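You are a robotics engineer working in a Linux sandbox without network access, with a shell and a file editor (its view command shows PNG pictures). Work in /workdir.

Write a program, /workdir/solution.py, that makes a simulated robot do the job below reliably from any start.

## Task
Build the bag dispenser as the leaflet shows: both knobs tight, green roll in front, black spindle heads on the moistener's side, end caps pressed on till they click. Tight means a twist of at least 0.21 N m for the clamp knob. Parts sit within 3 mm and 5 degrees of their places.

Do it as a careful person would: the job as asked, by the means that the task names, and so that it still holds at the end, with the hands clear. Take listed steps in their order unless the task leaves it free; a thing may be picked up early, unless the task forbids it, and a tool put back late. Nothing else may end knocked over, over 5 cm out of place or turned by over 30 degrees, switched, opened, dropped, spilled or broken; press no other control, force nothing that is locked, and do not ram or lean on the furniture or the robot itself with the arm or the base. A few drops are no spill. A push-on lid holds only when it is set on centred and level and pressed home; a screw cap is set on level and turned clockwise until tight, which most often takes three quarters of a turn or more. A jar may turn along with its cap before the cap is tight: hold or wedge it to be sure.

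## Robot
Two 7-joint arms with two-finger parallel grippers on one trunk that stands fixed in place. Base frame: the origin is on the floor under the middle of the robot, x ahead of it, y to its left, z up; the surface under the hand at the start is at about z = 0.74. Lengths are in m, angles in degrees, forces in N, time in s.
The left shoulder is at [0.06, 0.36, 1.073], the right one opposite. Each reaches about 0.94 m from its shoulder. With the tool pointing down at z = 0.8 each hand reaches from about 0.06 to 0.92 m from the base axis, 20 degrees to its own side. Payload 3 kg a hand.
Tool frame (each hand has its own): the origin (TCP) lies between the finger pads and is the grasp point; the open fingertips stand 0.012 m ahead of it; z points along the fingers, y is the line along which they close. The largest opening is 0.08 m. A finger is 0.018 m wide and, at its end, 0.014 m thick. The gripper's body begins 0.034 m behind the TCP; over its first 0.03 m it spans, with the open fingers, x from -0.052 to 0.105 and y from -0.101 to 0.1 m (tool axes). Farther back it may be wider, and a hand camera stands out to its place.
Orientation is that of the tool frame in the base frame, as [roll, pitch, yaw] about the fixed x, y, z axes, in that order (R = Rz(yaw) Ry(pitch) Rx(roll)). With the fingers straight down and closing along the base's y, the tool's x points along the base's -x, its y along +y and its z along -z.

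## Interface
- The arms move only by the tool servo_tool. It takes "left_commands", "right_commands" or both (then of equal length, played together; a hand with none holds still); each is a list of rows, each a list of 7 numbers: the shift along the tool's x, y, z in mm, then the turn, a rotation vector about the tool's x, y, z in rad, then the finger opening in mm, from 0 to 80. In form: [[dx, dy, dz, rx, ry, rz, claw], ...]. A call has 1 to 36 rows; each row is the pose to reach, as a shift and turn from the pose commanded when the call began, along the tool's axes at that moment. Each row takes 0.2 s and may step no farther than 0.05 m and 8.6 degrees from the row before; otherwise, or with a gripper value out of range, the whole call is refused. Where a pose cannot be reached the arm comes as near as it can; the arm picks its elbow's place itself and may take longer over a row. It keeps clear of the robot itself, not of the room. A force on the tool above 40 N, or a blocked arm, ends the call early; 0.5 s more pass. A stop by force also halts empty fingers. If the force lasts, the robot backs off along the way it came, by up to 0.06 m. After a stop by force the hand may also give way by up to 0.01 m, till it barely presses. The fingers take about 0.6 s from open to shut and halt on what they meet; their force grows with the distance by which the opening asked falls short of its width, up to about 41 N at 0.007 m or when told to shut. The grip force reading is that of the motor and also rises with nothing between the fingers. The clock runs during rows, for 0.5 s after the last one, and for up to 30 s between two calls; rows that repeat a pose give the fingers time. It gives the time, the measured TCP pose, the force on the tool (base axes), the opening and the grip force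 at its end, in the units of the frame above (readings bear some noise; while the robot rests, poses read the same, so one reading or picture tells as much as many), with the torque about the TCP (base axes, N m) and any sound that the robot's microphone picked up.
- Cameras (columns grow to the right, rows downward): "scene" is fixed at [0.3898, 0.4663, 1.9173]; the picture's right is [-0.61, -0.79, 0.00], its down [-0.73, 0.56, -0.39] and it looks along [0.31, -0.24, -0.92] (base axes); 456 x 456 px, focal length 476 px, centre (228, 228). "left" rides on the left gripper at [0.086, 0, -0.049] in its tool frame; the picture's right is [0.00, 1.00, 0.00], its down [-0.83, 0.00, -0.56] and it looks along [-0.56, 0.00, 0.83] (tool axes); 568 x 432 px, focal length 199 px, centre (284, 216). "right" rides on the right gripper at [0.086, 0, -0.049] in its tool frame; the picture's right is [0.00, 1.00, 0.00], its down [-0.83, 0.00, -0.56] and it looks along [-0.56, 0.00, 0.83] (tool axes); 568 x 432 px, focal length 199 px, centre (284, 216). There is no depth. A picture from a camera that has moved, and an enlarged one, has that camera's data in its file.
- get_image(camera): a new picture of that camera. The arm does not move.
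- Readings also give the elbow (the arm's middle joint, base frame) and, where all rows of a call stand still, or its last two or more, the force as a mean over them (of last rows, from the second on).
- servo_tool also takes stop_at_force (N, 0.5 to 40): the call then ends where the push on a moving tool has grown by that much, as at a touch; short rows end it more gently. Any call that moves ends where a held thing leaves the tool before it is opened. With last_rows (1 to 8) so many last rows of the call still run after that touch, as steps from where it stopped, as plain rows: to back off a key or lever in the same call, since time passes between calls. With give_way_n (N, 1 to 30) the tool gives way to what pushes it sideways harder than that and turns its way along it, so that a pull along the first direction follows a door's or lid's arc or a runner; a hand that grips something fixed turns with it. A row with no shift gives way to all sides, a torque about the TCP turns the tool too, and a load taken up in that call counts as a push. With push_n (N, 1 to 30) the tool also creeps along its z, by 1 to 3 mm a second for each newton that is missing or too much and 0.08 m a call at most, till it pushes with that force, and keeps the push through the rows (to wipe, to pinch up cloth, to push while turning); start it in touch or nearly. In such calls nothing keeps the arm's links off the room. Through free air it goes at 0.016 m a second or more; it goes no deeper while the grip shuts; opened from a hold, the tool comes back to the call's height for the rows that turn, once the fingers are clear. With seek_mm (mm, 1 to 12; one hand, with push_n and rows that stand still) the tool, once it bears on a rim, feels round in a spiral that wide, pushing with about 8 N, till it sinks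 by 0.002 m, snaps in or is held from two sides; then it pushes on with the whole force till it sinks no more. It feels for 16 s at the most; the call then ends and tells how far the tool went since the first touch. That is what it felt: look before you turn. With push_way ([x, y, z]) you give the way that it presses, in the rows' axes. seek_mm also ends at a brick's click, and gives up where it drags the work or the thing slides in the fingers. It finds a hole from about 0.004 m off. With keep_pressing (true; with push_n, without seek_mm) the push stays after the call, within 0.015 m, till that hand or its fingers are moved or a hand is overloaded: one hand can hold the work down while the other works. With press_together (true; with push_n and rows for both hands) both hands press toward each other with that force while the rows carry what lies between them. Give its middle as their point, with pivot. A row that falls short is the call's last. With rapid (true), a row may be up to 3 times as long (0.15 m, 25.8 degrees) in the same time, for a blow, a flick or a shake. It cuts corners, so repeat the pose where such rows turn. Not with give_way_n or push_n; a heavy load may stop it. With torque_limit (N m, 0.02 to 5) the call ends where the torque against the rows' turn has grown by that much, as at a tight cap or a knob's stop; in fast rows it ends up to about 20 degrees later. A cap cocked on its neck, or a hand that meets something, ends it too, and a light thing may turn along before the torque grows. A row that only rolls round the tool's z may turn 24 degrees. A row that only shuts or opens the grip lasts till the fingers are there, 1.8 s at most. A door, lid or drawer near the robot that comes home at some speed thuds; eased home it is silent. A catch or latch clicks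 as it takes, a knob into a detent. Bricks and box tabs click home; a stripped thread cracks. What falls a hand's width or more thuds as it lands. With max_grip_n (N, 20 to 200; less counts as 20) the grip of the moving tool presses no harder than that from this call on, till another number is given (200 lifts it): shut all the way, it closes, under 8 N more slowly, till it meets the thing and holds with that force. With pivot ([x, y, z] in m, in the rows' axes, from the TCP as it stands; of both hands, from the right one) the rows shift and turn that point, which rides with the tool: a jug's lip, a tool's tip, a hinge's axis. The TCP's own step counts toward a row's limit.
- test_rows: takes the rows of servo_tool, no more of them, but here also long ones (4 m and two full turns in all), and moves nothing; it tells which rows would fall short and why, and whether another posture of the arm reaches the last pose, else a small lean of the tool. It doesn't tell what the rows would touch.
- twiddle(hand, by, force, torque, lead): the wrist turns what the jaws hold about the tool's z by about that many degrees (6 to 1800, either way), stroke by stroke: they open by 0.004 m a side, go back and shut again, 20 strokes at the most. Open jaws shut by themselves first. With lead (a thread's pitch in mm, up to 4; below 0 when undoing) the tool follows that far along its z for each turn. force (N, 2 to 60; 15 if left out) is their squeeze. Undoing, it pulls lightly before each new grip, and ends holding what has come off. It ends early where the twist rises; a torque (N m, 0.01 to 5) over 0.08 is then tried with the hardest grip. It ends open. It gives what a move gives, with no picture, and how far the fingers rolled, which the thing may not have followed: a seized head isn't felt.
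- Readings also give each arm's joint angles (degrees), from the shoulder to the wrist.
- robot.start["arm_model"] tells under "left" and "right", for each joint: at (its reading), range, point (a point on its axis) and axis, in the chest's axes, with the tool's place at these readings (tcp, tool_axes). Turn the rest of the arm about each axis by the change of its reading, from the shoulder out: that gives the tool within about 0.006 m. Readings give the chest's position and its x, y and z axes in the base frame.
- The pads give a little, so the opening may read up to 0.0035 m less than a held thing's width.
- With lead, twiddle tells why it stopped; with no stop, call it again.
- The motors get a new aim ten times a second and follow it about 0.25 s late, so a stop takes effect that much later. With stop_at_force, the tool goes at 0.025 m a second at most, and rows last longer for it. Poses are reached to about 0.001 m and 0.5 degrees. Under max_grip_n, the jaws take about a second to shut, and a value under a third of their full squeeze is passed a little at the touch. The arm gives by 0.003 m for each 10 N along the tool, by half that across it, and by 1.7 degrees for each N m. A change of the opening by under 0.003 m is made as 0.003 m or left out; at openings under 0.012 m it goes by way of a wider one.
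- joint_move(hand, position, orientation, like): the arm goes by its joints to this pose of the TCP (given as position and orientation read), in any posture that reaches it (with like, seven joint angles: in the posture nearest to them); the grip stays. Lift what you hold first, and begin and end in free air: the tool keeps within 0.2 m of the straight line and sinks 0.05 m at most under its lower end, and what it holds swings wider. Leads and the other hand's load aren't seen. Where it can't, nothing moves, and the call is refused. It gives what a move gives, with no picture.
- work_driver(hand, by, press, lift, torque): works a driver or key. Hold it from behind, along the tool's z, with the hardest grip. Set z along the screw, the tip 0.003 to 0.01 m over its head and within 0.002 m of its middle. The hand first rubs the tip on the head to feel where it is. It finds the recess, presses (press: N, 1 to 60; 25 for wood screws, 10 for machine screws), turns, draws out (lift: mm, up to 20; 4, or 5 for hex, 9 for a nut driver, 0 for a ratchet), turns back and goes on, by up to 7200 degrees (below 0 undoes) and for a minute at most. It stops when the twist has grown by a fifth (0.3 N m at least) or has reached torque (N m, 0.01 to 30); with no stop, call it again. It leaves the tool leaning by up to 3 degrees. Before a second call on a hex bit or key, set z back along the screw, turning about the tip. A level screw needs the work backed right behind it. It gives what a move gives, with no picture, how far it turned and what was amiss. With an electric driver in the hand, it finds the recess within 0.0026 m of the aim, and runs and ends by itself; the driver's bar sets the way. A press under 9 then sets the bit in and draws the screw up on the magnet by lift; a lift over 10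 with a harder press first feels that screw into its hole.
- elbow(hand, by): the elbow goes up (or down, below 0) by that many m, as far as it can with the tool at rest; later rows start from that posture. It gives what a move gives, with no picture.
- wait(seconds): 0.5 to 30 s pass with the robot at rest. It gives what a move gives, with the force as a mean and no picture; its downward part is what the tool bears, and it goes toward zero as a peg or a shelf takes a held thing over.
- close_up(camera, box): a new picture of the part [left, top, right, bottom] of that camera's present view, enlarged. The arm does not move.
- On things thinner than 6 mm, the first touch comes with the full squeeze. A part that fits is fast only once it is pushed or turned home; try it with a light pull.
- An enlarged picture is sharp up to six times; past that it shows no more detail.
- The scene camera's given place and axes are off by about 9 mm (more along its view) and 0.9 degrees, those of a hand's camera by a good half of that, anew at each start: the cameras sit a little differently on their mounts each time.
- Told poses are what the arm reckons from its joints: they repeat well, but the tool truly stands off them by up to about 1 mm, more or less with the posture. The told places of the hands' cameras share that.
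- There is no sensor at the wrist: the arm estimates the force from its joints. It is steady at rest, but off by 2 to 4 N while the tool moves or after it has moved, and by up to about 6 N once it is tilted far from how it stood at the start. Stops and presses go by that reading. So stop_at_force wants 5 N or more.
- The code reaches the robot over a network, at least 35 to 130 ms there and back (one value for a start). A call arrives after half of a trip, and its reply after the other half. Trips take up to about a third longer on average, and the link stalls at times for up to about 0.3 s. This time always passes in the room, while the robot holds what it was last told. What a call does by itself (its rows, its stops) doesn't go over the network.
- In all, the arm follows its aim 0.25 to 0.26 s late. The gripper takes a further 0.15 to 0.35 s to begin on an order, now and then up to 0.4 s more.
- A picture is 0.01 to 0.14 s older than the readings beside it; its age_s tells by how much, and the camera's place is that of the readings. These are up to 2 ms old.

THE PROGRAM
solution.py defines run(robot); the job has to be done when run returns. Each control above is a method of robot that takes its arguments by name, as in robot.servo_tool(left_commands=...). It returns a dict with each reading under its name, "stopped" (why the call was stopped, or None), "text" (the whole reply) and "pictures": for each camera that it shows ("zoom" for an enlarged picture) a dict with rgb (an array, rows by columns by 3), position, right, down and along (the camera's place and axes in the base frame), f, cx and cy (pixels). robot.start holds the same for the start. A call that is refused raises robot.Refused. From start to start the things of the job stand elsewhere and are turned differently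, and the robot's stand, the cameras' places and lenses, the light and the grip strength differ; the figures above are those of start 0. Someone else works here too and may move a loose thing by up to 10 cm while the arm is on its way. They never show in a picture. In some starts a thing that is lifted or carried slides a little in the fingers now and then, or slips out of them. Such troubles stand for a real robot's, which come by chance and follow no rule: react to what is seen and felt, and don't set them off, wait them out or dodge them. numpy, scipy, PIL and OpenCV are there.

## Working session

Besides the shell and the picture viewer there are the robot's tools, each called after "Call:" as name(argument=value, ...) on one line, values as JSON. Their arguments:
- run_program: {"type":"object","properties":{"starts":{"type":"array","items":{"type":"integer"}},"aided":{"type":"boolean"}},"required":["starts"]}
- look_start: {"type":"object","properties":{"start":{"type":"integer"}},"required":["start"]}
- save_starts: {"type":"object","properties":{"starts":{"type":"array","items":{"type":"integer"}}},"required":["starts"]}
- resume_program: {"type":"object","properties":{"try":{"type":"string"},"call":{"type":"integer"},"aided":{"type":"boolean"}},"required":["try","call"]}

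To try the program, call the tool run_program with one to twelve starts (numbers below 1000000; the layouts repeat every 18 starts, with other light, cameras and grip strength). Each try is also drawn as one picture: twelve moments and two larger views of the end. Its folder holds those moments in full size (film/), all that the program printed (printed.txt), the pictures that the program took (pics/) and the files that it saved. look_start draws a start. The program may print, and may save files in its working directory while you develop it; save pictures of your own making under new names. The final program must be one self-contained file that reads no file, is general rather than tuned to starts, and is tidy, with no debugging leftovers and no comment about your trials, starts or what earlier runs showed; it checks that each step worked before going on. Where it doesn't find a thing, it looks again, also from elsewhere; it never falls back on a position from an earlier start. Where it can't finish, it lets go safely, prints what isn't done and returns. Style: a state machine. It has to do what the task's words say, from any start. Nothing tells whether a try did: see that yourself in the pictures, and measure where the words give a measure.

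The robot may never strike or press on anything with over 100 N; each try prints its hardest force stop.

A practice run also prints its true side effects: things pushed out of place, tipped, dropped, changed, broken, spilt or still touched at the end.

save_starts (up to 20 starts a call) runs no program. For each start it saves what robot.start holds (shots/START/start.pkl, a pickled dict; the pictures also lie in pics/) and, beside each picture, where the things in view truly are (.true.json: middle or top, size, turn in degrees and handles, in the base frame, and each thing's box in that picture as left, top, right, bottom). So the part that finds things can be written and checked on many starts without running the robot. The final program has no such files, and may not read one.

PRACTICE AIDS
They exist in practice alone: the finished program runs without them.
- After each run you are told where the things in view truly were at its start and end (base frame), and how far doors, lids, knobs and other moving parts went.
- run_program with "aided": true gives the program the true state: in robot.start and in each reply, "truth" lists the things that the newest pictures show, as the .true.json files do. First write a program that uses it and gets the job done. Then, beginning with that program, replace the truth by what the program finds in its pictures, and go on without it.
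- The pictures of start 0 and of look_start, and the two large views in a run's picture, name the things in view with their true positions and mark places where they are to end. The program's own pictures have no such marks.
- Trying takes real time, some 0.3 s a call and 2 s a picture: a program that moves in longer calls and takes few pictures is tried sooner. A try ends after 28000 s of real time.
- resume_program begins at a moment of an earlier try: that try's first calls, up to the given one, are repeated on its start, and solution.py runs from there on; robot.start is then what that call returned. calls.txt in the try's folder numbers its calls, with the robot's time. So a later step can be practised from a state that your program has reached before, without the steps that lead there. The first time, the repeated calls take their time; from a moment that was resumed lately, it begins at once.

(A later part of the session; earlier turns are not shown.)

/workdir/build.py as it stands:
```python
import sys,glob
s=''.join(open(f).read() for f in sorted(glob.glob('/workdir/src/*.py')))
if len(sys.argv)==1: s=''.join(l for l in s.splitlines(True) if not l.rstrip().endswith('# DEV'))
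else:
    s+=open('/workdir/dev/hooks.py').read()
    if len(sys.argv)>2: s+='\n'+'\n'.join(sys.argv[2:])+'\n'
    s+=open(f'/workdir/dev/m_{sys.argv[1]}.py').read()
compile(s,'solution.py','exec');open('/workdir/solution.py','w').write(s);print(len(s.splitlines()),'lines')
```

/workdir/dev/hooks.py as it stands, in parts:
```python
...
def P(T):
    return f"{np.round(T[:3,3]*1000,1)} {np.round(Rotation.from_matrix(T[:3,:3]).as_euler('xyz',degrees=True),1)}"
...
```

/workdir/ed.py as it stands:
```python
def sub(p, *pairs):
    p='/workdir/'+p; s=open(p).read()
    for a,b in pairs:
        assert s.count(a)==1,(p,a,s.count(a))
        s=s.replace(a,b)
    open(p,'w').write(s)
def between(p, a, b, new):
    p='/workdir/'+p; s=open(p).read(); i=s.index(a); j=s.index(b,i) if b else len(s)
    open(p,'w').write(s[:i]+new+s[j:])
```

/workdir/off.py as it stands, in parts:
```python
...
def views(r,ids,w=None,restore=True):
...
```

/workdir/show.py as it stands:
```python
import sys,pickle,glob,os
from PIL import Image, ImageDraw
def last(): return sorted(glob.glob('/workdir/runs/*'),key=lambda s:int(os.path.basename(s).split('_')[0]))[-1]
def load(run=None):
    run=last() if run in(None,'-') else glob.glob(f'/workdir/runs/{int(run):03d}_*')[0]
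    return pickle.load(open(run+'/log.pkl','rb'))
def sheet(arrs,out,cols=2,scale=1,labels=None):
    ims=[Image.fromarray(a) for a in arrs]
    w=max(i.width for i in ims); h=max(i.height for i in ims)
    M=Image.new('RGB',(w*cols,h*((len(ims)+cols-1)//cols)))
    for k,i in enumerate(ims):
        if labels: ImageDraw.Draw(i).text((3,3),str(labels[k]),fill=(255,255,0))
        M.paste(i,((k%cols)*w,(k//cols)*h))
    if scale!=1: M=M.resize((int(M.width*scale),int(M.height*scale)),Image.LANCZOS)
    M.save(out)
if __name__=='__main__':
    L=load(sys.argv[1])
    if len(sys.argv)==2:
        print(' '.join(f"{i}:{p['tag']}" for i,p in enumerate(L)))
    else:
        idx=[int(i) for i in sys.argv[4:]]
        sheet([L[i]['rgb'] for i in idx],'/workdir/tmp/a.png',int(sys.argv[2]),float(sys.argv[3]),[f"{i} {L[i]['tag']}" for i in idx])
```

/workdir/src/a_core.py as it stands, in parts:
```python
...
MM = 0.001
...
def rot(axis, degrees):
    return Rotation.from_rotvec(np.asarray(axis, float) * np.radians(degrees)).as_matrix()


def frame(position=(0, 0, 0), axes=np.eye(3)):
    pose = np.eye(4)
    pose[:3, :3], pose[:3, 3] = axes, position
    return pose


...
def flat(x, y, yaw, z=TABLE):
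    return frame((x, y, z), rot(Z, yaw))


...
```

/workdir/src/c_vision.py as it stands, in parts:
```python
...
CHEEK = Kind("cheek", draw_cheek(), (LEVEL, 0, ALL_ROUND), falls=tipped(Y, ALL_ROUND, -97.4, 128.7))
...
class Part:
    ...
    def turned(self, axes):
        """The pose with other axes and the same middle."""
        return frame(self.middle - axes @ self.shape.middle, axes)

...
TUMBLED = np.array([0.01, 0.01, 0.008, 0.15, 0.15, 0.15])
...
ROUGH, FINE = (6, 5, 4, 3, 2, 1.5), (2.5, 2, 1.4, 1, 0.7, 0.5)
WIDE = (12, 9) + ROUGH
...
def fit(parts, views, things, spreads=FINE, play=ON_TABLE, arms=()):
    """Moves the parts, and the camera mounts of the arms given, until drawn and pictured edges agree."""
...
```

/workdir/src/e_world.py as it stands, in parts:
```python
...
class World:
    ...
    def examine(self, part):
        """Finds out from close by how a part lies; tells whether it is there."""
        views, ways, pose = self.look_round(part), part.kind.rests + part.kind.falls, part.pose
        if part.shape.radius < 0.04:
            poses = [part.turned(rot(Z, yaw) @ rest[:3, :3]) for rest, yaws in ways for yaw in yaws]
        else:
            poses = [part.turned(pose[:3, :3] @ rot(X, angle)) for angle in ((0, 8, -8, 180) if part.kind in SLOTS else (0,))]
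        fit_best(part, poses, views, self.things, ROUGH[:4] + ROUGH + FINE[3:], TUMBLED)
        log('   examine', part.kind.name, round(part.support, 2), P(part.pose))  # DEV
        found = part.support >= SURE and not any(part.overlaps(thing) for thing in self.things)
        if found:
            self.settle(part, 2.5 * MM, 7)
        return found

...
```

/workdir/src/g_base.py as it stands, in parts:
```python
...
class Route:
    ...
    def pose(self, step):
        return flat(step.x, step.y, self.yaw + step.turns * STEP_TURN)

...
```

```bash
cd /workdir && cat src/f_handling.py
```

```text
# ---------------------------------------------------------------- picking and placing

Grip = collections.namedtuple("Grip", "pose width spare cost")
Plan = collections.namedtuple("Plan", "arm grip pick place")
HOVER = 0.065


def grips(points, closing, width, spare, tilts=(0, 12, -12, 25, -25, 40, -40), way=-Z, back=0.0):
    """Grips on points of a drawing, the first point being the best, with the camera on either side."""
    found = []
    for (rank, point), sign, tilt in itertools.product(enumerate(points), (1, -1), tilts):
        fingers = rot(closing, tilt) @ way
        axes = np.column_stack([np.cross(sign * closing, fingers), sign * closing, fingers])
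        found.append(Grip(frame((point - back * fingers) * MM, axes), width * MM, spare * MM, 0.4 * rank))
    return found


def edge_grips(height):
    """Grips across a plate that lies flat, near one end and with the camera beyond that end."""
    return [grip for way, x in itertools.product((Y, -Y), (52, -52))
            for grip in grips([(x, 0, height / 2)], Z, height, min(12, 80 - height), (0, 15, -15), way, 9.8) if grip.pose[0, 0] * x > 0]


def wide_or_narrow(options, spare, cost):
    """Adds the same grips with less room to spare between the open fingers."""
    return options + [grip._replace(spare=spare * MM, cost=grip.cost + cost) for grip in options]


ANY_TILT = range(-180, 180, 15)
ROLL_GRIPS = wide_or_narrow(grips([(0, 0, 5), (-20, 0, 5), (20, 0, 5)], Y, 51.6, 14, (0, 12, -12)), 6, 0.2)
GRIPS = {
    CHEEK: grips([(0, y, 75) for y in (0, 20, -20, 40, -40, 55, -55)], X, 5, 28),
    KNOB: grips([(0, 0, 30)], Y, 29.5, 16),
    SPINDLE: grips([(-13, 0, 6)], Y, 23.5, 14),
    RED_ROLL: ROLL_GRIPS,
    GREEN_ROLL: ROLL_GRIPS,
    CAP: grips([(-2, 0, 5)], Y, 22.4, 16) + [grip._replace(cost=1) for grip in grips([(0, 0, 5)], X, 20, 14)],
    NOTICE: wide_or_narrow(grips([(0, 0, 65), (30, 0, 65), (-30, 0, 65)], Y, 5, 40), 20, 1.5),
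    TONGUE: wide_or_narrow(grips([(0, 0, 27.5), (30, 0, 30), (-30, 0, 30)], Y, 4.6, 28), 16, 1.5),
    MOISTENER: grips([(0, 0, 23)], Y, 40, 14),
}
RESCUE_GRIPS = {
    CHEEK: (grips([(60, y, 2.5) for y in (0, 22, -22)], Z, 5, 22, way=-X) + grips([(-8, y, 2.5) for y in (0, 22, -22)], Z, 5, 16, way=X, back=7)
            + grips([(0, y, 80) for y in (68, -68, 79, -79)], X, 5, 28, (0, 25, -25, 40, -40, 55, -55))),
    KNOB: grips([(0, 0, 24)], Y, 29.5, 14, ANY_TILT, back=6) + grips([(0, 0, 5)], Y, 17.8, 18, (120, 135, 150, -120, -135, -150), back=6),
    SPINDLE: grips([(-11, 0, 0)], Y, 23.5, 14, ANY_TILT, back=6) + grips([(x, 0, 0) for x in (25, 45, 65)], Y, 12, 14, back=7),
    RED_ROLL: grips([(35, 0, 0)], Y, 51.6, 14, ANY_TILT, back=5) + grips([(-35, 0, 0)], Y, 51.6, 14, ANY_TILT, back=5),
    CAP: grips([(3, 0, 0)], Y, 22.4, 14, ANY_TILT, back=7) + grips([(-3, 0, 0)], Y, 22.4, 14, ANY_TILT, back=7),
    NOTICE: edge_grips(75),
    TONGUE: edge_grips(32),
    MOISTENER: grips([(0, 0, 16)], Y, 40, 14, ANY_TILT, back=6),
}
RESCUE_GRIPS[GREEN_ROLL] = RESCUE_GRIPS[RED_ROLL]
ROUND_ABOUT = {KNOB: Z, MOISTENER: Z, SPINDLE: X, CAP: X, RED_ROLL: X, GREEN_ROLL: X}
REVERSIBLE = (RED_ROLL, GREEN_ROLL, TONGUE)
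THIN, SWINGS = 0.006, (10, -10, 20, -20, 30, -30, 38, -38)


def alike(kind, pose):
    """The poses in which a part looks and works the same."""
    axis, turns = ROUND_ABOUT.get(kind), [np.eye(3)]
    if axis is not None:
        across = np.cross(pose[2, :3], axis)
        level = np.degrees(np.arctan2(np.cross(Y, across) @ axis, across[1])) if np.linalg.norm(across) > 0.3 else 0.0
        turns = [rot(axis, level + angle) for angle in range(0, 360, 15)]
    if kind in REVERSIBLE:
        turns += [turn @ rot(Z, 180) for turn in turns]
    return [pose @ frame(axes=turn) for turn in turns]


def upright(part):
    return max(pose[2, 2] for pose in alike(part.kind, part.pose)) > 0.9


def anyhow(tool):
    return True


class Handler(World):
    """Takes parts up, carries them and puts them down."""

    def ranked(self, arm, tools, extras=itertools.repeat(0.0)):
        """The tool poses that are in reach, cheapest first."""
        found = []
        for tool, extra in zip(tools, extras):
            if tool[2, 2] < -0.48:
                strain = arm.strain(tool)
                if strain < 1:
                    found.append((extra + np.linalg.norm(lean_of(tool)) / 35 + strain + abs(arm.turn_of(tool) - arm.middle_turn(tool)) / 500, tool))
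        return sorted(found, key=lambda option: option[0])

    def first_clear(self, arm, options, opening, skip=(), least=1.5 * MM):
        """The cheapest option that the hand can come down to."""
        best = np.inf, None
        for cost, tool in options:
            if cost >= best[0]:
                break
            room = min(self.room(arm, tool @ drawn(0, 0, -back), opening, skip) for back in (0, 15, 35))
            cost += 60 * max(0.0, 0.005 - room)
            if room > least and cost < best[0] and arm.strain(tool @ drawn(0, 0, -HOVER / MM)) < 1:
                best = cost, tool
        return best

    def picks(self, arm, part, grip):
        """The tool poses for a grip. A thin wall that stands free swings into fingers that come at it aslant, as far as the table lets it."""
        tools = [pose @ grip.pose for pose in alike(part.kind, part.pose)]
        costs = [0.0] * len(tools)
        if grip.width < THIN and part not in self.block.riders:
            for tool, swing in itertools.product(tuple(tools), SWINGS):
                swung = frame(tool[:3, 3], rot(unit(np.cross(tool[:3, 1], Z)), swing) @ tool[:3, :3])
                sunk = max(0.0, -part.shape.height(swung @ inv(grip.pose)))
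                if sunk < 0.012:
                    tools.append(swung)
                    costs.append(abs(swing) / 40 + 20 * sunk)
        return self.ranked(arm, tools, costs)

    def yielding(self, part):
        """A roll next to a roll makes way for a finger that comes down between them."""
        rolls = self.loose(RED_ROLL) + self.loose(GREEN_ROLL)
        return [roll for roll in rolls if roll is not part] if part in rolls else []

    def choose(self, part, target, arms=None, options=None, needs=anyhow):
        """The best hand and grip with which a part can be taken from where it is and put at a target.

        A grip that has been tried again and again since the last part went on is given up for another.
        """
        drafts = []
        for arm, grip in itertools.product(arms or self.arms, options or GRIPS[part.kind]):
            picks = self.picks(arm, part, grip)
            places = picks and self.ranked(arm, filter(needs, [pose @ grip.pose for pose in alike(part.kind, target)]))
            if places:
                cost = grip.cost + 0.5 * max(0, self.tried[arm, id(grip)] - 1)
                drafts.append((cost + picks[0][0] + places[0][0], cost, arm, grip, picks, places))
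        best, yielding = (np.inf, None), self.yielding(part)
        for bound, own_cost, arm, grip, picks, places in sorted(drafts, key=lambda draft: draft[0]):
            if bound < best[0]:
                cost_there, place = self.first_clear(arm, places, grip.width + 0.004, [part], 0.5 * MM)
                if cost_there == np.inf:
                    continue
                cost_here, pick = self.first_clear(arm, picks, grip.width + grip.spare)
                if pick is None and yielding and grip.spare < 0.01:
                    picks = [(cost + 2, tool) for cost, tool in picks if self.room(arm, tool, 0.0, [part]) > 2 * MM]
                    cost_here, pick = self.first_clear(arm, picks, grip.width + grip.spare, yielding)
                if own_cost + cost_here + cost_there < best[0]:
                    best = own_cost + cost_here + cost_there, Plan(arm, grip, pick, place)
        return best[1]

    def take(self, part, planner):
        """Takes up a part as a planner wants it, after a last look from above; gives the plan, if there is one."""
        for _ in range(3):
            plan, before = planner(), part.pose
            if not plan:
                return None
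            log('take', part.kind.name, plan.arm.name, P(plan.pick), P(plan.place))  # DEV
            self.visit(plan.arm, plan.pick @ drawn(0, 0, -HOVER / MM), (plan.grip.width + plan.grip.spare) / MM)
            if not self.measure(plan.arm, part):
                break
            distance, angle = gap(before, part.pose)
            if distance < 0.008 and angle < 10:
                self.tried[plan.arm, id(plan.grip)] += 1
                self.grasp(part, plan.arm, plan.grip, part.pose @ inv(before) @ plan.pick)
                held_at = apply(inv(part.pose), plan.arm.pose[:3, 3])
                sunk = max(0.0, -part.shape.height(part.pose))
                plan.arm.move(shifted(plan.arm.pose, (0.035 + sunk) * Z), step=0.01)
                self.check_load(plan.arm, ROUGH[1:] + FINE[2:])
                plan.arm.true_up(0.6 * apply(inv(plan.arm.pose) @ part.pose, held_at)[1] * (part.support > 0.4))
                return plan
        raise Lost(part)

    def grasp(self, part, arm, grip, tool):
        near = tool @ drawn(0, 0, -35)
        if arm.play(arm.between(arm.pose, near, 0.005) + arm.between(near, tool, 0.005), stop_at_force=15)["stopped"]:
            raise Lost(part)
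        arm.settle(tool, 0.6 * MM)
        arm.set_claw(0)
        if not -0.005 < arm.opening - grip.width < 0.003:
            raise Lost(part)
        for carrier in self.things:
            carrier.riders = [rider for rider in carrier.riders if rider is not part]
        if part.holder:
            part.holder.let_go()
        arm.load, part.holder, arm.width = part, arm, arm.opening
        part.fast = False
        if grip.width < THIN:
            part.pose = arm.pose @ inv(grip.pose)

    def check_load(self, arm, spreads=ROUGH[3:] + FINE[2:]):
        """Measures how a part sits in the fingers."""
        if not self.measure(arm, arm.load, spreads):
            raise Lost(arm.load)

    def release(self, arm, spare=0.005):
        """Opens a little and draws the hand back."""
        arm.set_claw((arm.opening + 2 * MM + spare) / MM)
        arm.let_go()
        back = arm.pose @ drawn(0, 0, -HOVER / MM)
        arm.play(arm.between(arm.pose, back, 0.015))
        if gap(arm.pose, back)[0] > HOVER / 2:
            raise Trouble(f"the {arm.name} hand cannot draw back")

    def tool_for(self, arm, target, like):
        """The tool pose nearest to a given one that puts the load at a target."""
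        tool = min((pose @ inv(arm.load.pose) @ arm.pose for pose in alike(arm.load.kind, target)), key=lambda tool: gap(tool, like)[1])
        if gap(tool, like)[1] > 20 or self.room(arm, tool, arm.opening, [arm.load, arm.other.load]) < -1.5 * MM:
            raise Trouble(f"the {arm.load.kind.name} sits awry in the fingers")
        return tool

    def free_spots(self, part, pose, keep_off=()):
        """Places on the table for a part, nearest first, away from all else and from the base's way."""
        here = pose[:2, 3]
        places = [np.array([x, y]) for x in np.arange(self.top.front + 0.05, 0.9, 0.025) for y in np.arange(-0.4, 0.56, 0.025)]
        for place in sorted(places, key=lambda place: np.linalg.norm(place - here)):
            spot = shifted(pose, np.r_[place - here, 0])
            if (apply(spot, part.shape.cloud)[:, 0].min() > self.top.front + 0.025 and self.distance(part.shape, spot, [part]) >= FAR
                    and all(clearance(part.shape, spot, *taken) >= FAR for taken in keep_off)):
                yield spot

    def put_down(self, arm, spot, like, clear=0.005):
        """Sets the load down; from a height of clear on, it goes by touch."""
        part = arm.load
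        self.visit(arm, shifted(self.tool_for(arm, spot, like), (clear + 0.02) * Z))
        self.measure(arm, part)
        above = shifted(self.tool_for(arm, spot, like), clear * Z)
        arm.move(above, step=0.01)
        arm.settle(above)
        arm.feel(-(clear + 1 * MM) * Z, 7)
        self.release(arm, 0.012)
        part.pose = spot
        self.settle(part, 0.02, 30)
        return self.measure(arm, part) or self.measure(arm, part, WIDE)

    def unload(self, arm):
        """Empties a hand: a plate goes back into its slot if it can, anything else onto a free spot of the table."""
        part = arm.load
        poses = sorted((part.lying(rest) for rest, _ in part.kind.rests[:1] + part.kind.falls[:2]), key=lambda pose: gap(pose, part.pose)[1])
        poses.append(shifted(part.pose, -part.shape.height(part.pose) * Z))
        slots = [self.block.pose @ SLOTS[part.kind]] if part.kind in SLOTS else []
        for spot in itertools.chain(slots, *(self.free_spots(part, pose) for pose in poses)):
            tools = self.ranked(arm, [pose @ inv(part.pose) @ arm.pose for pose in alike(part.kind, spot)])
            _, tool = self.first_clear(arm, tools, arm.opening + 0.014, [part])
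            if tool is not None:
                self.put_down(arm, spot, tool, 0.005 if spot[2, 3] < TABLE + 0.004 or not slots else 0.015)
                return
        raise Trouble(f"there is no place to put the {part.kind.name} down")

    def shift_to(self, part, spots):
        """Carries a part to the first of some spots that a hand can bring it to."""
        options = GRIPS[part.kind] if upright(part) else []
        if not self.lifts(part, options):
            options = options + [plan.grip for plan in self.rescues(part)]
        for spot in spots if options else ():
            plan = self.take(part, lambda: self.choose(part, spot, options=options))
            if plan:
                if not self.put_down(plan.arm, spot, plan.place):
                    raise Lost(part)
                return
        raise Trouble(f"there is no place to which a hand can bring the {part.kind.name}")

    def spots_for(self, part, poses, planner):
        """Free spots, near some poses, from which a planner would know how to go on with a part."""
        spots = itertools.chain(*zip(*(itertools.islice(self.free_spots(part, pose), 0, 240, 3 + len(poses)) for pose in poses)))
        for spot in spots:
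            lies, part.pose = part.pose, spot
            plan, part.pose = planner(), lies
            if plan:
                yield spot

    def relay(self, part, target, planner):
        """Puts a part down, turned like its target or as it is, where a planner can go on with it."""
        poses = [flat(*place[:2], heading(pose[:3, 0])) @ part.kind.rests[0][0]
                 for pose in (target, part.pose) for place in (target[:3, 3], (target[:3, 3] + part.middle) / 2)]
        self.shift_to(part, self.spots_for(part, poses, planner))

    def stand_up(self, part, target):
        """Turns a fallen round part the right way up. One that is upside down or hemmed in is first laid elsewhere.

        A cap that stands on end is let go a little aslant, since no hand can lean far enough to lay it flat.
        """
        def righted():
            usual = flat(*part.middle[:2], heading(target[:3, 0])) @ part.kind.rests[0][0]
            return [usual @ frame(2.5 * MM * Z, rot(Y, tilt)) for tilt in (20, -20)] if part.kind is CAP else [usual]

        def planner():
            return any(self.choose(part, pose, options=RESCUE_GRIPS[part.kind]) for pose in righted())

        near = itertools.islice(self.spots_for(part, righted(), lambda: True), 20)
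        laid = [part.lying(rest, turn) for rest, turns in part.kind.falls[:2] for turn in turns[::2]]
        self.shift_to(part, itertools.chain(near, self.spots_for(part, laid, planner)))

    def set_aside(self, part, keep_off):
        self.shift_to(part, itertools.islice(self.free_spots(part, part.pose, keep_off), 0, 40, 2))

    def rescues(self, part):
        return self.lifts(part, RESCUE_GRIPS[part.kind])

    def lifts(self, part, options):
        """The ways in which a part can be lifted at all with some grips, the best first."""
        found = []
        for arm, grip in itertools.product(self.arms, options):
            cost, pick = self.first_clear(arm, self.picks(arm, part, grip), grip.width + grip.spare)
            if pick is not None:
                found.append((grip.cost + cost, Plan(arm, grip, pick, pick)))
        return [plan for _, plan in sorted(found, key=lambda option: option[0])]

    def meeting(self, giver, change, opening):
        """A pose for a laden hand at which the other, offset from it by a change, can take over; each leans to its own side."""
        down, across = unit(Z + change[:3, 2]), unit(Z - change[:3, 2])
        axes = np.column_stack([-Z, -giver.side * Y, -giver.side * X]) @ np.array([down, across, np.cross(down, across)])
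        for height, y, x in itertools.product((0.11, 0.17, 0.24), (-0.15, 0.2, 0.03), (0.68, 0.6)):
            mine = frame((x, y, TABLE + height) - axes @ change[:3, 3] / 2, axes)
            if (len(self.ranked(giver, [mine, mine @ drawn(0, 0, -65)]) + self.ranked(giver.other, [mine @ change, mine @ change @ drawn(0, 0, -130)])) == 4
                    and min(self.room_laden(giver, mine), self.room(giver.other, mine @ change, opening, [giver.load])) > 0.015):
                return mine
        return None

    def pass_on(self, giver, target):
        """Passes the load in mid-air to the other hand, in a grip in which it can go to a target; gives the plan."""
        taker, part, options = giver.other, giver.load, []
        for grip in GRIPS[part.kind]:
            places = self.ranked(taker, [pose @ grip.pose for pose in alike(part.kind, target)])
            cost, place = self.first_clear(taker, places, grip.width + 0.004, [part], 0.5 * MM)
            options += [(grip.cost + cost, grip, inv(giver.pose) @ part.pose @ drawn(0, 0, 0, turn) @ grip.pose, place)
                        for turn in ((0, 180) if part.kind in SLOTS else (0,))]
        for cost, grip, change, place in sorted(options, key=lambda option: option[0]):
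            opening = grip.width + grip.spare
            if cost == np.inf or any(clearance(giver.hand(), np.eye(4), taker.hand(opening), change @ drawn(0, 0, -back)) < FAR for back in (0, 30)):
                continue
            mine = self.meeting(giver, change, opening)
            if mine is not None:
                log('pass', part.kind.name, giver.name, P(mine), P(mine @ change))  # DEV
                on_part = inv(part.pose) @ giver.pose @ change
                self.park(taker)
                self.travel(giver, mine)
                self.check_load(giver)
                self.travel(taker, part.pose @ on_part @ drawn(0, 0, -130), opening / MM)
                self.grasp(part, taker, grip, part.pose @ on_part)
                self.release(giver, 0.01)
                self.park(giver)
                self.check_load(taker, ROUGH[1:] + FINE[2:])
                return Plan(taker, grip, None, place)
        raise Trouble(f"the {part.kind.name} cannot be passed from hand to hand")

    def drag_clear(self, part):
        """Presses shut fingers on a fallen plate that cannot be gripped, and draws it to where it can be."""
        flat_down = min((part.lying(frame(2.5 * MM * Z, rot(X, angle))) for angle in (90, -90)), key=lambda pose: gap(pose, part.pose)[1])
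        for spot in self.spots_for(part, [flat_down], lambda: self.rescues(part)):
            way = (apply(spot, part.shape.middle) - part.middle) * (1, 1, 0)
            for arm in sorted(self.arms, key=lambda arm: np.linalg.norm(part.middle - arm.shoulder)):
                tools = [posture(part.middle + 0.024 * Z, turn, lean * np.cross(unit((part.middle - arm.shoulder) * (1, 1, 0)), Z))
                         for turn, lean in itertools.product(CLOCK, (0, 15, 30))]
                tools = [tool for tool in tools if all(self.room(arm, shifted(tool, k * way / 3), 0.0, [part]) > 0.012 for k in (1, 2, 3))]
                _, tool = self.first_clear(arm, self.ranked(arm, tools), 0.0, [part], 0.012)
                if tool is not None and arm.strain(shifted(tool, way)) < 1:
                    log('drag', part.kind.name, P(tool), way)  # DEV
                    self.visit(arm, shifted(tool, 0.03 * Z), 0)
                    arm.feel(-0.045 * Z, 7)
                    arm.play(arm.between(arm.pose, shifted(arm.pose, way), 0.005), push_n=9, push_way=(-arm.pose[2, :3]).tolist())
                    arm.move(shifted(arm.pose, 0.05 * Z), step=0.01)
                    part.pose = spot
                    if not self.measure(arm, part, WIDE):
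                        raise Lost(part)
                    return
        raise Trouble(f"the {part.kind.name} lies where no hand can get it")

    def bring(self, part, target, planner):
        """Works a part that no hand can take straight to a target nearer to it; gives a plan once it is in the right hand."""
        if upright(part):
            return self.relay(part, target, planner)
        if part.kind in ROUND_ABOUT:
            return self.stand_up(part, target)
        plan = self.take(part, lambda: next(iter(self.rescues(part)), None))
        return self.pass_on(plan.arm, target) if plan else self.drag_clear(part)
```

```bash
cd /workdir && cat > e1.py <<'EOF'
from off import *
import off,time
w,vs=views('67.150',[38,39,40])
p=Part(CHEEK,flat(.7164,.1349,126.1,.7575));p0=p.pose
for a in (0,-10,-15,-20,10,15):
  for sp in (ROUGH[:4]+ROUGH+FINE[3:], WIDE+ROUGH+FINE[3:]):
    t=time.time()
    p.pose=p0@frame(axes=rot(Y,a));fit([p],vs,w.things,sp,TUMBLED);print(a,len(sp),round(p.support,2),P(p.pose),round(time.time()-t,1))
print(ROUGH,WIDE,FINE)
EOF
python3 e1.py
```

```text
0 13 0.14 [716.4 134.9 757.4] [ -0.2  -1.1 126.1] 0.4
0 17 0.15 [717.3 133.5 758. ] [ -0.2  -2.  128.2] 0.4
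-10 13 0.79 [716.6 133.8 752.7] [ -0.1 -19.5 125.5] 0.3
-10 17 0.79 [716.6 133.8 752.7] [ -0.1 -19.5 125.5] 0.4
-15 13 0.79 [716.6 133.8 752.7] [ -0.1 -19.5 125.5] 0.3
-15 17 0.79 [716.6 133.8 752.7] [ -0.1 -19.5 125.5] 0.4
-20 13 0.79 [716.6 133.8 752.7] [ -0.1 -19.5 125.5] 0.3
-20 17 0.79 [716.6 133.8 752.7] [ -0.1 -19.5 125.5] 0.4
10 13 0.1 [715.1 136.5 760.7] [ -0.1   6.2 125.5] 0.3
10 17 0.1 [715.1 136.5 760.7] [ -0.1   6.2 125.5] 0.4
15 13 0.08 [715.1 138.6 764.2] [ -0.4  11.4 125.6] 0.4
15 17 0.07 [715.  138.7 761.6] [ -3.   10.5 125.2] 0.6
(6, 5, 4, 3, 2, 1.5) (12, 9, 6, 5, 4, 3, 2, 1.5) (2.5, 2, 1.4, 1, 0.7, 0.5)
```

```bash
cd /workdir && PYTHONPATH=.:$PYTHONPATH python3 - <<'EOF'
from ed import sub
sub('src/e_world.py',('''for rest, yaws in ways for yaw in yaws]
        else:
            poses = [part.turned(pose[:3, :3] @ rot(X, angle))''','''for rest, yaws in ways for yaw in yaws]
        elif part.kind is CHEEK:
            poses = [pose @ frame(axes=rot(Y, angle)) for angle in (0, 15, -15)]
        else:
            poses = [part.turned(pose[:3, :3] @ rot(X, angle))'''))
sub('src/f_handling.py',('[arm.load, arm.other.load]) < -1.5 * MM:','[arm.load, arm.other.load]) < -3.5 * MM:'))
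EOF
python3 build.py full && cat src/h_build.py
```

```text
2490 lines


# ---------------------------------------------------------------- putting the parts together

PITCH, SWING, TIGHT, ASTRIDE = 1.25, 15.0, 0.21, 16.2
GIVE, FINGER_PLAY = 0.3 * MM, 5.0


class Assembler(Hauler):
    block_home = None

    def sight(self, arm, spot, radius=0.05, part=None):
        """Measures a part or the load against the base, in a whole picture and a close one of a spot on the base."""
        self.base.move_to(flat(*self.base.pose[:2, 3], heading(self.base.pose[:3, 0])))
        views = [arm.look(), arm.look(apply(self.base.pose, np.array(spot) * MM), radius)]
        parts = [self.base] + [other for other in (part or arm.load,) if other]
        before = [part.pose for part in parts]
        fit(parts, views, self.things, ROUGH[2:] + FINE[2:], ASTRAY if part else AS_SEEN)
        log('   sight', *[f'{p.kind.name} {p.support:.2f} {D(inv(b) @ p.pose)}' for p, b in zip(parts, before)])  # DEV
        for part in parts:
            if part.support < LIKELY:
                raise Lost(part)

    def line_up(self, arm, place, like, offset, spot, radius=0.05):
        """Brings the load to an offset from its place on the base; gives the tool pose at the place itself."""
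        for _ in range(3):
            self.sight(arm, spot, radius)
            tool = self.tool_for(arm, self.base.pose @ place, like)
            goal = shifted(tool, self.base.pose[:3, :3] @ offset)
            distance = gap(arm.pose, goal)[0]
            arm.move(goal, step=0.008)
            arm.settle(goal)
            if distance < 1.5 * MM:
                break
        return tool

    def sink(self, arm, tool, force):
        """Lowers the load by touch; gives by how much it stays above its place."""
        arm.feel((tool[2, 3] - arm.pose[2, 3] - 3 * MM) * Z, force)
        log('   short', (inv(self.base.pose)[:3, :3] @ (arm.pose[:3, 3] - tool[:3, 3])) / MM)  # DEV
        return arm.pose[2, 3] - tool[2, 3]

    def drop_in(self, arm, tool):
        """Lowers a part onto its pins or into its ring, and feels round for them if it stays up; tells whether it is in."""
        if self.sink(arm, tool, 8) > 1.4 * MM:
            arm.play([arm.pose] * 4, push_n=10, seek_mm=3, push_way=(-arm.pose[2, :3]).tolist())
        return arm.pose[2, 3] - tool[2, 3] < 2.6 * MM

    def work_in(self, arm, tool):
        """Sways one end of a plate after the other into its notch and lowers it; tells whether it is in."""
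        origin = frame((tool @ inv(arm.pose) @ arm.load.pose)[:3, 3], self.base.pose[:3, :3])

        def at(one_end, other_end):
            (aside, height), (yaw, pitch) = np.add(one_end, other_end) / 2, np.degrees(np.subtract(one_end, other_end) / (2 * WALL))
            return origin @ frame(np.array([0, aside, height]) * MM, rot(Z, yaw) @ rot(Y, -pitch)) @ inv(origin) @ tool

        rim = WALL_TOP - NOTCH_FLOOR
        swaying = [(3 * math.sin(k * math.pi / 4), rim + height) for k, height in enumerate(np.linspace(2, -3, 33))]
        waiting, caught = (0, rim + 4), (0, rim - 4)
        lowering = [at((0, rim + height), (0, rim + height)) for height in (9, 7, 5, 4)]
        if arm.play(lowering + [at(end, waiting) for end in swaying] + [at(caught, end) for end in swaying], stop_at_force=14)["stopped"]:
            return False
        arm.move(at(caught, caught))
        return self.sink(arm, tool, 16) < (LAP - 3) * MM

    def seat(self, arm, place, like, entry, spot):
        """Lowers the load into its place on the base, where it begins to engage at a height of entry.

        A part does not slide upward in the fingers, so the tool's place is taken to be hardly lower than planned.
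        """
        lower = self.work_in if arm.load.kind in SLOTS else self.drop_in
        self.visit(arm, shifted(self.tool_for(arm, self.base.pose @ place, like), (entry + 0.018) * Z))
        for _ in range(3):
            tool = self.line_up(arm, place, like, (entry + 3 * MM) * Z, spot)
            tool = shifted(tool, max(0.0, like[2, 3] - 1 * MM - tool[2, 3]) * Z)
            if lower(arm, tool):
                return
            arm.move(shifted(tool, (entry + 0.006) * Z), step=0.005)
        raise Trouble(f"the {arm.load.kind.name} does not go into its place")

    def leave(self, arm, place, spot):
        """Lets go of a seated part and looks whether it has stayed in its place."""
        part = arm.load
        self.release(arm)
        part.pose = self.base.pose @ place
        self.sight(arm, spot, part=part)
        log('   left', part.kind.name, self.offset(part, place) / MM)  # DEV
        if np.linalg.norm(self.offset(part, place)) > 4 * MM:
            raise Trouble(f"the {part.kind.name} has not stayed in its place")
        self.mount(part, place)
        return part

    def fetch(self, kind, place, **wishes):
        """Takes up a loose part of a kind so that it can go to a place on the base. One that has fallen comes first."""
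        target = self.base.pose @ place
        parts = sorted(self.loose(kind), key=lambda part: gap(part.pose, target)[0])
        fallen = [part for part in parts if not upright(part) or clearance(part.shape, part.pose, self.base.shape, self.base.pose) < 3 * MM]
        parts = fallen[:1] or parts
        planners = [functools.partial(self.choose, part, target, **wishes) for part in parts]
        for _ in range(5):
            for part, planner in zip(parts, planners):
                plan = upright(part) and self.take(part, planner)
                if plan:
                    return part, plan
            plan = self.bring(parts[0], target, planners[0])
            if plan:
                return parts[0], plan
        raise Trouble(f"no hand can bring a {kind.name} to its place")

    def outward(self, side, lean=-90.0, aside=-1.0):
        """A test of whether a tool has its camera toward one end of the base, and leans and stands that way."""
        away, middle = side * self.base.pose[:3, 0], self.base.pose[:3, 3]
        return lambda tool: (unit(tool[:2, 0]) @ away[:2] > 0.9 and abs(tool[2, 1]) < 0.1
                             and -tool[:3, 2] @ away >= math.sin(math.radians(lean)) and (tool[:3, 3] - middle) @ away > aside)

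    def hand_for(self, side):
        return self.right if side > 0 else self.left

    def fit_cheek(self, side):
        place, spot = cheek_place(side), (side * 100, 0, 20)
        _, plan = self.fetch(CHEEK, place)
        self.seat(plan.arm, place, plan.place, 0.02, spot)
        self.leave(plan.arm, place, spot)

    def start_knob(self, side):
        arm, place = self.hand_for(side), knob_place(side) @ drawn(0, 0, THREAD)
        _, plan = self.fetch(KNOB, place, arms=[arm], needs=self.outward(side))
        self.seat(arm, place, plan.place, 0.008, (side * STUD, 0, 25))
        return self.leave(arm, place, (side * STUD, 0, 25))

    def turn_cheek(self, side):
        """Turns a cheek clockwise against its pins, between wide open fingers.

        The plates fit only on cheeks that are parallel, and this is the way that tightening a knob drags them.
        """
        def astride(turn, rise=0.0):
            return self.base.pose @ posture(np.array([side * WALL, 0, BASE_TOP + WALL_TOP + rise]) * MM, 90 + 90 * side + ASTRIDE + turn)

        arm = self.hand_for(side)
        self.visit(arm, astride(6, 25), 80)
        self.sight(arm, (side * PIN, 0, 20))
        arm.move(astride(6), astride(2), step=0.008)
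        arm.play([astride(turn) for turn in np.linspace(1.5, -3, 16)], torque_limit=0.3)
        log('   turned', D(inv(astride(0)) @ arm.pose))  # DEV
        arm.move(astride(6), astride(6, 25), step=0.008)
        self.fitted(CHEEK, cheek_place(side)).pose = self.base.pose @ cheek_place(side, SKEW)

    def over_knob(self, side):
        return self.stud_tool(self.base.pose, side, 90 + 90 * side, 50)

    def wind(self, arm, home):
        """Five short strokes, since the cheek leaves the hand no room for long ones; gives the last one's twist."""
        stroke = [(-SWING, 37), (-SWING, 0), (0, 0), (SWING, 0), (SWING, 0), (SWING, 37), (0, 37)]
        arm.move(home)
        rows = [[0, 0, 0, 0, 0, math.radians(turn), claw] for turn, claw in (5 * stroke)[:-2]]
        stopped = arm.call("servo_tool", **{arm.name + "_commands": rows})["stopped"]
        gripped, width = arm.torque[2], arm.opening
        arm.set_claw(37)
        if stopped or width < 0.024:
            raise Trouble("a knob cannot be turned")
        return gripped - arm.torque[2]

    def inspect(self, arm, part, place, spot, radius=0.04):
        """Measures by how much a mounted part is off its place, along the axes of the base."""
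        self.base.riders.remove(part)
        try:
            self.sight(arm, spot, radius, part)
        finally:
            self.base.riders.append(part)
        return self.offset(part, place)

    def tighten(self, knob, side):
        """Winds a knob down until it is on its seat and holds against the twist, or sinks no more."""
        arm, place, spot = self.hand_for(side), knob_place(side), (side * STUD, 0, 30)
        self.visit(arm, shifted(self.over_knob(side), 0.03 * Z), 42)
        heights, twists = [self.inspect(arm, knob, place, spot)[2] / MM], []
        while len(twists) < 26:
            for _ in range(int(np.clip(heights[-1] / PITCH * 2.4, 1, 3))):
                twists.append(self.wind(arm, self.over_knob(side)))
            heights.append(self.inspect(arm, knob, place, spot)[2] / MM)
            log('   wound', np.array(heights), np.array(twists))  # DEV
            holds = len(twists) > 2 and np.median(twists[-3:]) > TIGHT
            stalled = len(heights) > 4 and heights[-5] - heights[-1] < 0.6
            if heights[-1] < 0.8 and (holds or stalled):
                knob.pose = self.base.pose @ place
                return arm.move(self.over_knob(side), shifted(self.over_knob(side), 0.06 * Z), step=0.015)
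        raise Trouble("a knob does not come tight")

    def hold_roll(self, kind, y):
        arm, place = self.left, drawn(0, y, AXIS + 1)
        _, plan = self.fetch(kind, place, arms=[arm], needs=self.outward(-1, 10, 0.015))
        self.visit(arm, shifted(self.tool_for(arm, self.base.pose @ place, plan.place), 0.075 * Z))
        tool = self.line_up(arm, place, plan.place, 0.066 * Z, (-WALL, y, 80))
        arm.move(tool, step=0.01)
        arm.settle(tool, 0.5 * MM)

    def thread(self, place, like):
        """Pushes the spindle in the right hand through both cheeks.

        Its tip is measured beside the hole, where the plain cheek lies behind it.
        """
        arm, along, y = self.right, self.base.pose[:3, 0], place[1, 3] / MM
        beside = np.array([0.153, math.copysign(0.016, y), 0])
        self.visit(arm, shifted(self.tool_for(arm, self.base.pose @ place, like), self.base.pose[:3, :3] @ (beside + 0.01 * X)))
        for _ in range(3):
            tool = self.line_up(arm, place, like, beside, (WALL, 1.2 * y, AXIS), 0.035)
            ready = shifted(tool, 0.152 * along)
            arm.move(ready, step=0.008)
            arm.settle(ready)
            for force in (7, 9, 11):
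                if not arm.feel(tool[:3, 3] + 0.005 * along - arm.pose[:3, 3], force, 4.5 * MM)["stopped"]:
                    if self.measure(arm, arm.load) and self.offset(arm.load, place)[0] < 0.012:
                        return arm.feel(-(self.offset(arm.load, place)[0] + 2 * MM) * along, 7)
                    arm.call("elbow", hand=arm.other.name, by=-0.05)  # the other arm may be in the way
                    break
            arm.move(shifted(ready, 0.005 * along), step=0.008)
        raise Trouble("a spindle does not go through")

    def hang_roll(self, kind, y):
        """The left hand holds a roll between the cheeks while the right hand pushes a spindle through it."""
        self.hold_roll(kind, y)
        roll = self.left.load
        spindle, plan = self.fetch(SPINDLE, spindle_place(y), arms=[self.right], needs=self.outward(1, 10))
        self.thread(spindle_place(y), plan.place)
        self.mount(spindle, spindle_place(y))
        self.mount(roll, roll_place(y))
        self.release(self.right)
        self.release(self.left)

    def centre_roll(self, roll, y):
        """Slides a roll along its spindle to the middle between the cheeks; the camera looks straight down on its end."""
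        arm = self.left
        over = lambda x, z: self.base.pose @ posture(np.array([x, y, z]) * MM, 0)
        for _ in range(4):
            self.visit(arm, over(35, AXIS + 70), 60)
            miss = self.inspect(arm, roll, roll_place(y), (-40, y, AXIS + 20), 0.045)[0] / MM
            if abs(miss) < 1.2:
                return
            arm.move(over(miss, AXIS + 60), over(miss, AXIS + 6), step=0.01)
            arm.set_claw(0)
            arm.move(over(0, AXIS + 7), step=0.002)
            arm.set_claw(60)
            roll.pose = self.base.pose @ roll_place(y)
            arm.move(over(0, AXIS + 70), step=0.015)
        raise Trouble(f"the {roll.kind.name} does not stay in the middle")

    def back_up(self, side, y, end):
        """Brings a hand's shut fingers up against one end of a spindle."""
        arm = self.hand_for(side)
        behind = lambda rise: self.base.pose @ posture(np.array([side * (end + 15), y, AXIS + 2 + rise]) * MM, 90 + 90 * side)
        arm.set_claw(0)
        self.travel(arm, behind(30))
        self.sight(arm, (side * WALL, y, AXIS))
        arm.move(behind(0), step=0.01)
        arm.feel(-side * 0.009 * self.base.pose[:3, 0], 6)

    def set_cap(self, y):
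        """Slips a cap over the tip of a spindle, while the right hand keeps the spindle from backing out.

        It stops short of the catch, since a cap that is let go under pressure can spring off.
        """
        arm, place, along = self.left, cap_place(y), self.base.pose[:3, 0]
        cap, plan = self.fetch(CAP, place, arms=[arm], needs=self.outward(-1))
        self.travel(arm, shifted(self.tool_for(arm, self.base.pose @ place, plan.place), -0.03 * along))
        self.back_up(1, y, HEAD_END)
        for force in (8, 12, 16):
            self.line_up(arm, place, plan.place, -0.019 * X, (-75, y, AXIS), 0.035)
            arm.feel((0.019 - 1.8 * MM) * along, force)
            log('   cap', self.offset(cap, place) / MM)  # DEV
            if self.offset(cap, place)[0] > -4.5 * MM:
                return self.leave(arm, place @ drawn(-CAP_SNAP - 1, 0, 0), (-75, y, AXIS))
            arm.move(shifted(arm.pose, -0.018 * along), step=0.005)
        raise Trouble("a cap does not go over its spindle")

    def squeeze(self):
        """Both hands press toward each other, harder and harder, until a cap is heard to snap home."""
        for force in (8, 14, 19, 23, 26, 29, 32, 34, 36, 38, 40, 44, 50):
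            shifts = [GIVE * (arm.force + arm.side * force * self.base.pose[:3, 0]) for arm in self.arms]
            reply = self.left.call("servo_tool", **{arm.name + "_commands": arm.rows([shifted(arm.pose, shift)] * 3, arm.pose)
                                                    for arm, shift in zip(self.arms, shifts)})
            log('   squeeze', force, self.left.force, self.right.force, (inv(self.base.pose) @ self.left.pose)[:3, 3] / MM, (inv(self.base.pose) @ self.right.pose)[:3, 3] / MM)  # DEV
            snapped = any(sound in str(reply.get("heard")) for sound in ("snap", "click"))
            if snapped or reply["stopped"]:
                break
        for _ in range(2):
            shifts = [GIVE * arm.force - arm.side * 2 * MM * self.base.pose[:3, 0] for arm in self.arms]
            self.left.call("servo_tool", **{arm.name + "_commands": arm.rows([shifted(arm.pose, shift)] * 3, arm.pose)
                                            for arm, shift in zip(self.arms, shifts)})
        return snapped

    def press_cap(self, cap, y):
        """Presses a cap home between the shut fingers of both hands."""
        if gap(self.right.pose, self.base.pose @ spindle_place(y))[0] > 0.035:
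            self.back_up(1, y, HEAD_END)
        self.back_up(-1, y, CAP_END + CAP_SNAP)
        snapped = self.squeeze()
        for arm in self.arms:
            arm.move(shifted(arm.pose, 0.04 * Z), step=0.015)
        miss = self.inspect(self.left, cap, cap_place(y), (-75, y, AXIS))[0] / MM
        log('   cap', snapped, miss)  # DEV
        if not snapped and miss < -CAP_SNAP:
            raise Trouble("a cap does not click home")

    def slide_block(self, y, z, by):
        """Sets open fingers side by side at a place on the plate block and moves them across its length.

        They rise a little as they go, so that their friction cannot wedge the block against the table.
        """
        block = self.block

        def tool(lean, ahead=0.0, rise=0.0):
            return block.pose @ posture(np.array([0, y + ahead, z + rise]) * MM, 90, (lean, 0, 0))

        options = [(max(arm.strain(tool(lean)), arm.strain(tool(lean, by))) + lean / 400, arm, lean)
                   for arm in self.arms for lean in (14, 20, 26, 32, 38) if self.room(arm, tool(lean), 0.08) > 1 * MM]
        if not options:
            raise Trouble("no hand can get at the plate block")
        _, arm, lean = min(options, key=lambda option: option[0])
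        self.visit(arm, tool(lean) @ drawn(0, 0, -HOVER / MM), 80)
        if not self.measure(arm, block, ROUGH):
            raise Lost(block)
        self.block_home = block.pose if self.block_home is None else self.block_home
        way = math.copysign(1, by)
        start, under_way, end = tool(lean), tool(lean, 15 * way, 3), tool(lean, by, 5)
        log('slide', by, lean, P(start))  # DEV
        arm.move(start, step=0.01)
        arm.play(arm.between(start, under_way, 0.005) + arm.between(under_way, end, 0.005), stop_at_force=25)
        by = (inv(block.pose) @ arm.pose)[1, 3] / MM - y
        eased = tool(lean, by - 4 * way, 5)
        arm.move(eased, eased @ drawn(0, 0, -HOVER / MM), step=0.012)
        block.move_to(block.pose @ drawn(0, by - FINGER_PLAY * way, 0))
        if not self.measure(arm, block, WIDE):
            raise Lost(block)

    def draw_near(self, plate, place):
        """Hooks behind the tongue bar and draws the block nearer, if a plate in it is out of easy reach."""
        block, stands = self.block, self.block.pose
        for way in range(0, 160 if plate in block.riders else 0, 10):
            block.move_to(stands @ drawn(0, -way, 0))
            plan = self.choose(plate, self.base.pose @ place)
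            block.move_to(stands)
            if plan and plan.arm.strain(plan.pick) < (0.6 if way else 0.85):
                if way:
                    self.slide_block(-9, 38, -way - FINGER_PLAY)
                return

    def push_back(self):
        """Pushes the block back to where it stood before it was drawn near."""
        for _ in range(3):
            way = 0 if self.block_home is None else (inv(self.block.pose) @ self.block_home)[1, 3] / MM
            if way < 15:
                return
            self.slide_block(-68, 19, way + FINGER_PLAY)
        raise Trouble("the plate block does not go back to its place")

    def fit_plate(self, kind, side):
        _, plan = self.fetch(kind, plate_place(side))
        spot = math.copysign(WALL, plan.place[:3, 0] @ self.base.pose[:3, 0]), side * NOTCH, 90
        self.seat(plan.arm, plate_place(side), plan.place, 0.028, spot)
        self.leave(plan.arm, plate_place(side), spot)

    def fit_moistener(self):
        _, plan = self.fetch(MOISTENER, MOISTENER_PLACE)
        self.seat(plan.arm, MOISTENER_PLACE, plan.place, 0.007, (*RING, 14))
        self.leave(plan.arm, MOISTENER_PLACE, (*RING, 14))
```

```bash
cd /workdir && cat src/i_job.py && cat fin.sh lg.sh
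```

```text
# ---------------------------------------------------------------- the job

class State(enum.Enum):
    SURVEY = "find all the parts"
    BASE = "turn the base toward the robot"
    CHEEKS = "set the cheeks on the base"
    KNOBS = "screw both knobs tight"
    ROLLS = "hang the rolls on their spindles"
    CAPS = "press the end caps on"
    PLATES = "set the notice plate and the tongue bar in their notches"
    MOISTENER = "put the moistener in its ring"
    INSPECT = "check the finished dispenser"
    RECOVER = "clear the hands"
    GIVE_UP = "stop safely"
    END = "end"


STEPS = list(State)[1:list(State).index(State.INSPECT) + 1]
PATIENCE, MOST_HAULS = 8, 30
SHARPNESS = (1, 1, 0.5)  # from above, heights are measured less well than places


class Job(Assembler):
    """The state machine. Each state skips what is already done, so after any trouble the job begins again at SURVEY."""

    def __init__(self, robot):
        super().__init__(robot)
        self.setbacks = collections.Counter()
        self.step, self.hauls = STEPS[0], 0

    def run(self):
        state = State.SURVEY
        while state is not State.END:
            self.step = state if state in STEPS else self.step
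            log('STATE', state.name)  # DEV
            try:
                state = getattr(self, "on_" + state.name.lower())()
            except Exception as trouble:
                print(f"While trying to {state.value}: {trouble}.")
                if not isinstance(trouble, Trouble): import traceback; log('CRASH', traceback.format_exc())  # DEV
                log('TROUBLE', state.name, trouble)  # DEV
                stage = state, len(self.base.riders) if self.base else 0
                self.setbacks[stage] += 1
                state = State.RECOVER if self.setbacks[stage] < PATIENCE else State.GIVE_UP
            if self.base: snap(self, state.name)  # DEV

    def on_survey(self):
        failures = sum(count for (state, _), count in self.setbacks.items() if state is State.SURVEY)
        views = self.tour(0.04 * (0, 1, -1)[failures % 3])
        missing = self.retake_stock(views) if self.base else self.take_stock(views)
        report(self)  # DEV
        if missing:
            raise Trouble("not found: " + ", ".join(kind.name for kind in missing))
        return State.BASE

    def on_base(self):
        if self.base.riders or self.square_base():
            return State.CHEEKS
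        self.hauls += 1
        return State.BASE if self.hauls < MOST_HAULS else State.GIVE_UP

    def on_cheeks(self):
        for side in (1, -1):
            if not self.fitted(CHEEK, cheek_place(side)):
                self.fit_cheek(side)
        return State.KNOBS

    def on_knobs(self):
        for side in (1, -1):
            knob = self.fitted(KNOB, knob_place(side)) or self.start_knob(side)
            if not knob.fast:
                self.turn_cheek(side)
                self.tighten(knob, side)
                knob.fast = True
        return State.ROLLS

    def on_rolls(self):
        for kind, y in ROLLS:
            if not self.fitted(kind, roll_place(y)):
                self.hang_roll(kind, y)
        return State.CAPS

    def on_caps(self):
        for _, y in ROLLS:
            cap = self.fitted(CAP, cap_place(y)) or self.set_cap(y)
            if not cap.fast:
                self.press_cap(cap, y)
                cap.fast = True
        if not self.fitted(NOTICE, plate_place(1)):
            for kind, y in ROLLS:
                self.centre_roll(self.fitted(kind, roll_place(y)), y)
        return State.PLATES

    def on_plates(self):
        for kind, side in PLATES:
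            if not self.fitted(kind, plate_place(side)):
                self.draw_near(self.all_of(kind)[0], plate_place(side))
                self.fit_plate(kind, side)
        self.push_back()
        return State.MOISTENER

    def on_moistener(self):
        if not self.fitted(MOISTENER, MOISTENER_PLACE):
            self.fit_moistener()
        return State.INSPECT

    def on_inspect(self):
        """Looks at the dispenser from both ends and measures every part against the base."""
        views = []
        for side in (1, -1):
            arm = self.hand_for(side)
            self.visit(arm, self.base.pose @ posture(np.array([side * 90, 0, 190]) * MM, 90 + 90 * side), 80)
            views.append(arm.look())
            self.park(arm)
        fit([self.base], views, self.things, ROUGH[2:] + FINE[2:], AS_SEEN)
        for kind, place in PLACES:
            part = self.fitted(kind, place)
            fit([part], views, self.things, ROUGH[2:] + FINE[2:], ASTRAY)
            miss = np.linalg.norm(self.offset(part, place) * SHARPNESS)
            log('   final', part.kind.name, round(part.support, 2), self.offset(part, place) / MM)  # DEV
            part.pose = self.base.pose @ place
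            if part.support < LIKELY or miss > 3 * MM:
                raise Lost(part)
        print("The dispenser is built.")
        return State.END

    def empty_first(self):
        return sorted(self.arms, key=lambda arm: arm.load is not None)

    def clear(self, arm):
        if arm.load:
            self.unload(arm)
        elif arm.pose[2, 3] < TABLE + 0.16:
            self.release(arm)
        self.park(arm)

    def set_down_anyhow(self, arm):
        """Lowers a load for which no place was found onto whatever is under it, and lets go."""
        if arm.load:
            arm.feel((TABLE - arm.pose[2, 3]) * Z, 7)
            self.release(arm)
            self.park(arm)

    def on_recover(self):
        for arm in self.empty_first():
            self.clear(arm)
        return State.SURVEY

    def on_give_up(self):
        print("Not done: " + "; ".join(step.value for step in STEPS[STEPS.index(self.step):]) + ".")
        for arm, way in itertools.product(self.empty_first(), (self.clear, self.set_down_anyhow)):
            try:
                way(arm)
            except Exception as trouble:
                print(f"While trying to clear the {arm.name} hand: {trouble}.")
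        return State.END


def run(robot):
    Job(robot).run()
#!/bin/bash
for d in runs/$1_*; do echo -n "${d#*start}: "; grep -a "final\|cap True\|cap False" $d/log.txt | sed 's/^\[[^]]*\]//; s/final//; s/\(\.[0-9]\)[0-9]*/\1/g; s/ roll//; s/end //; s/ plate//; s/ bar//; s/  */ /g; s/\[ /[/g; s/ \]/]/g; s/ 0\.[0-9] \[/[/' | tr -d '\n'; echo; done
#!/bin/bash
# lg.sh RUN_start from to [extra grep -v]
grep -v "SNAP\|stock\|mount \|trials\|servo_tool {} .*None\|${4:-zzzz}" runs/$1/log.txt | awk -v a=${2:-0} -v b=${3:-99999} '{c=substr($1,2)+0; if(c>=a&&c<=b)print}' | sed 's/  */ /g; s/stopped in row/row/; s/the force on the tool changed by as much as was asked.*/touch/; s/\[ /[/g' | cut -c1-${W:-170}
```

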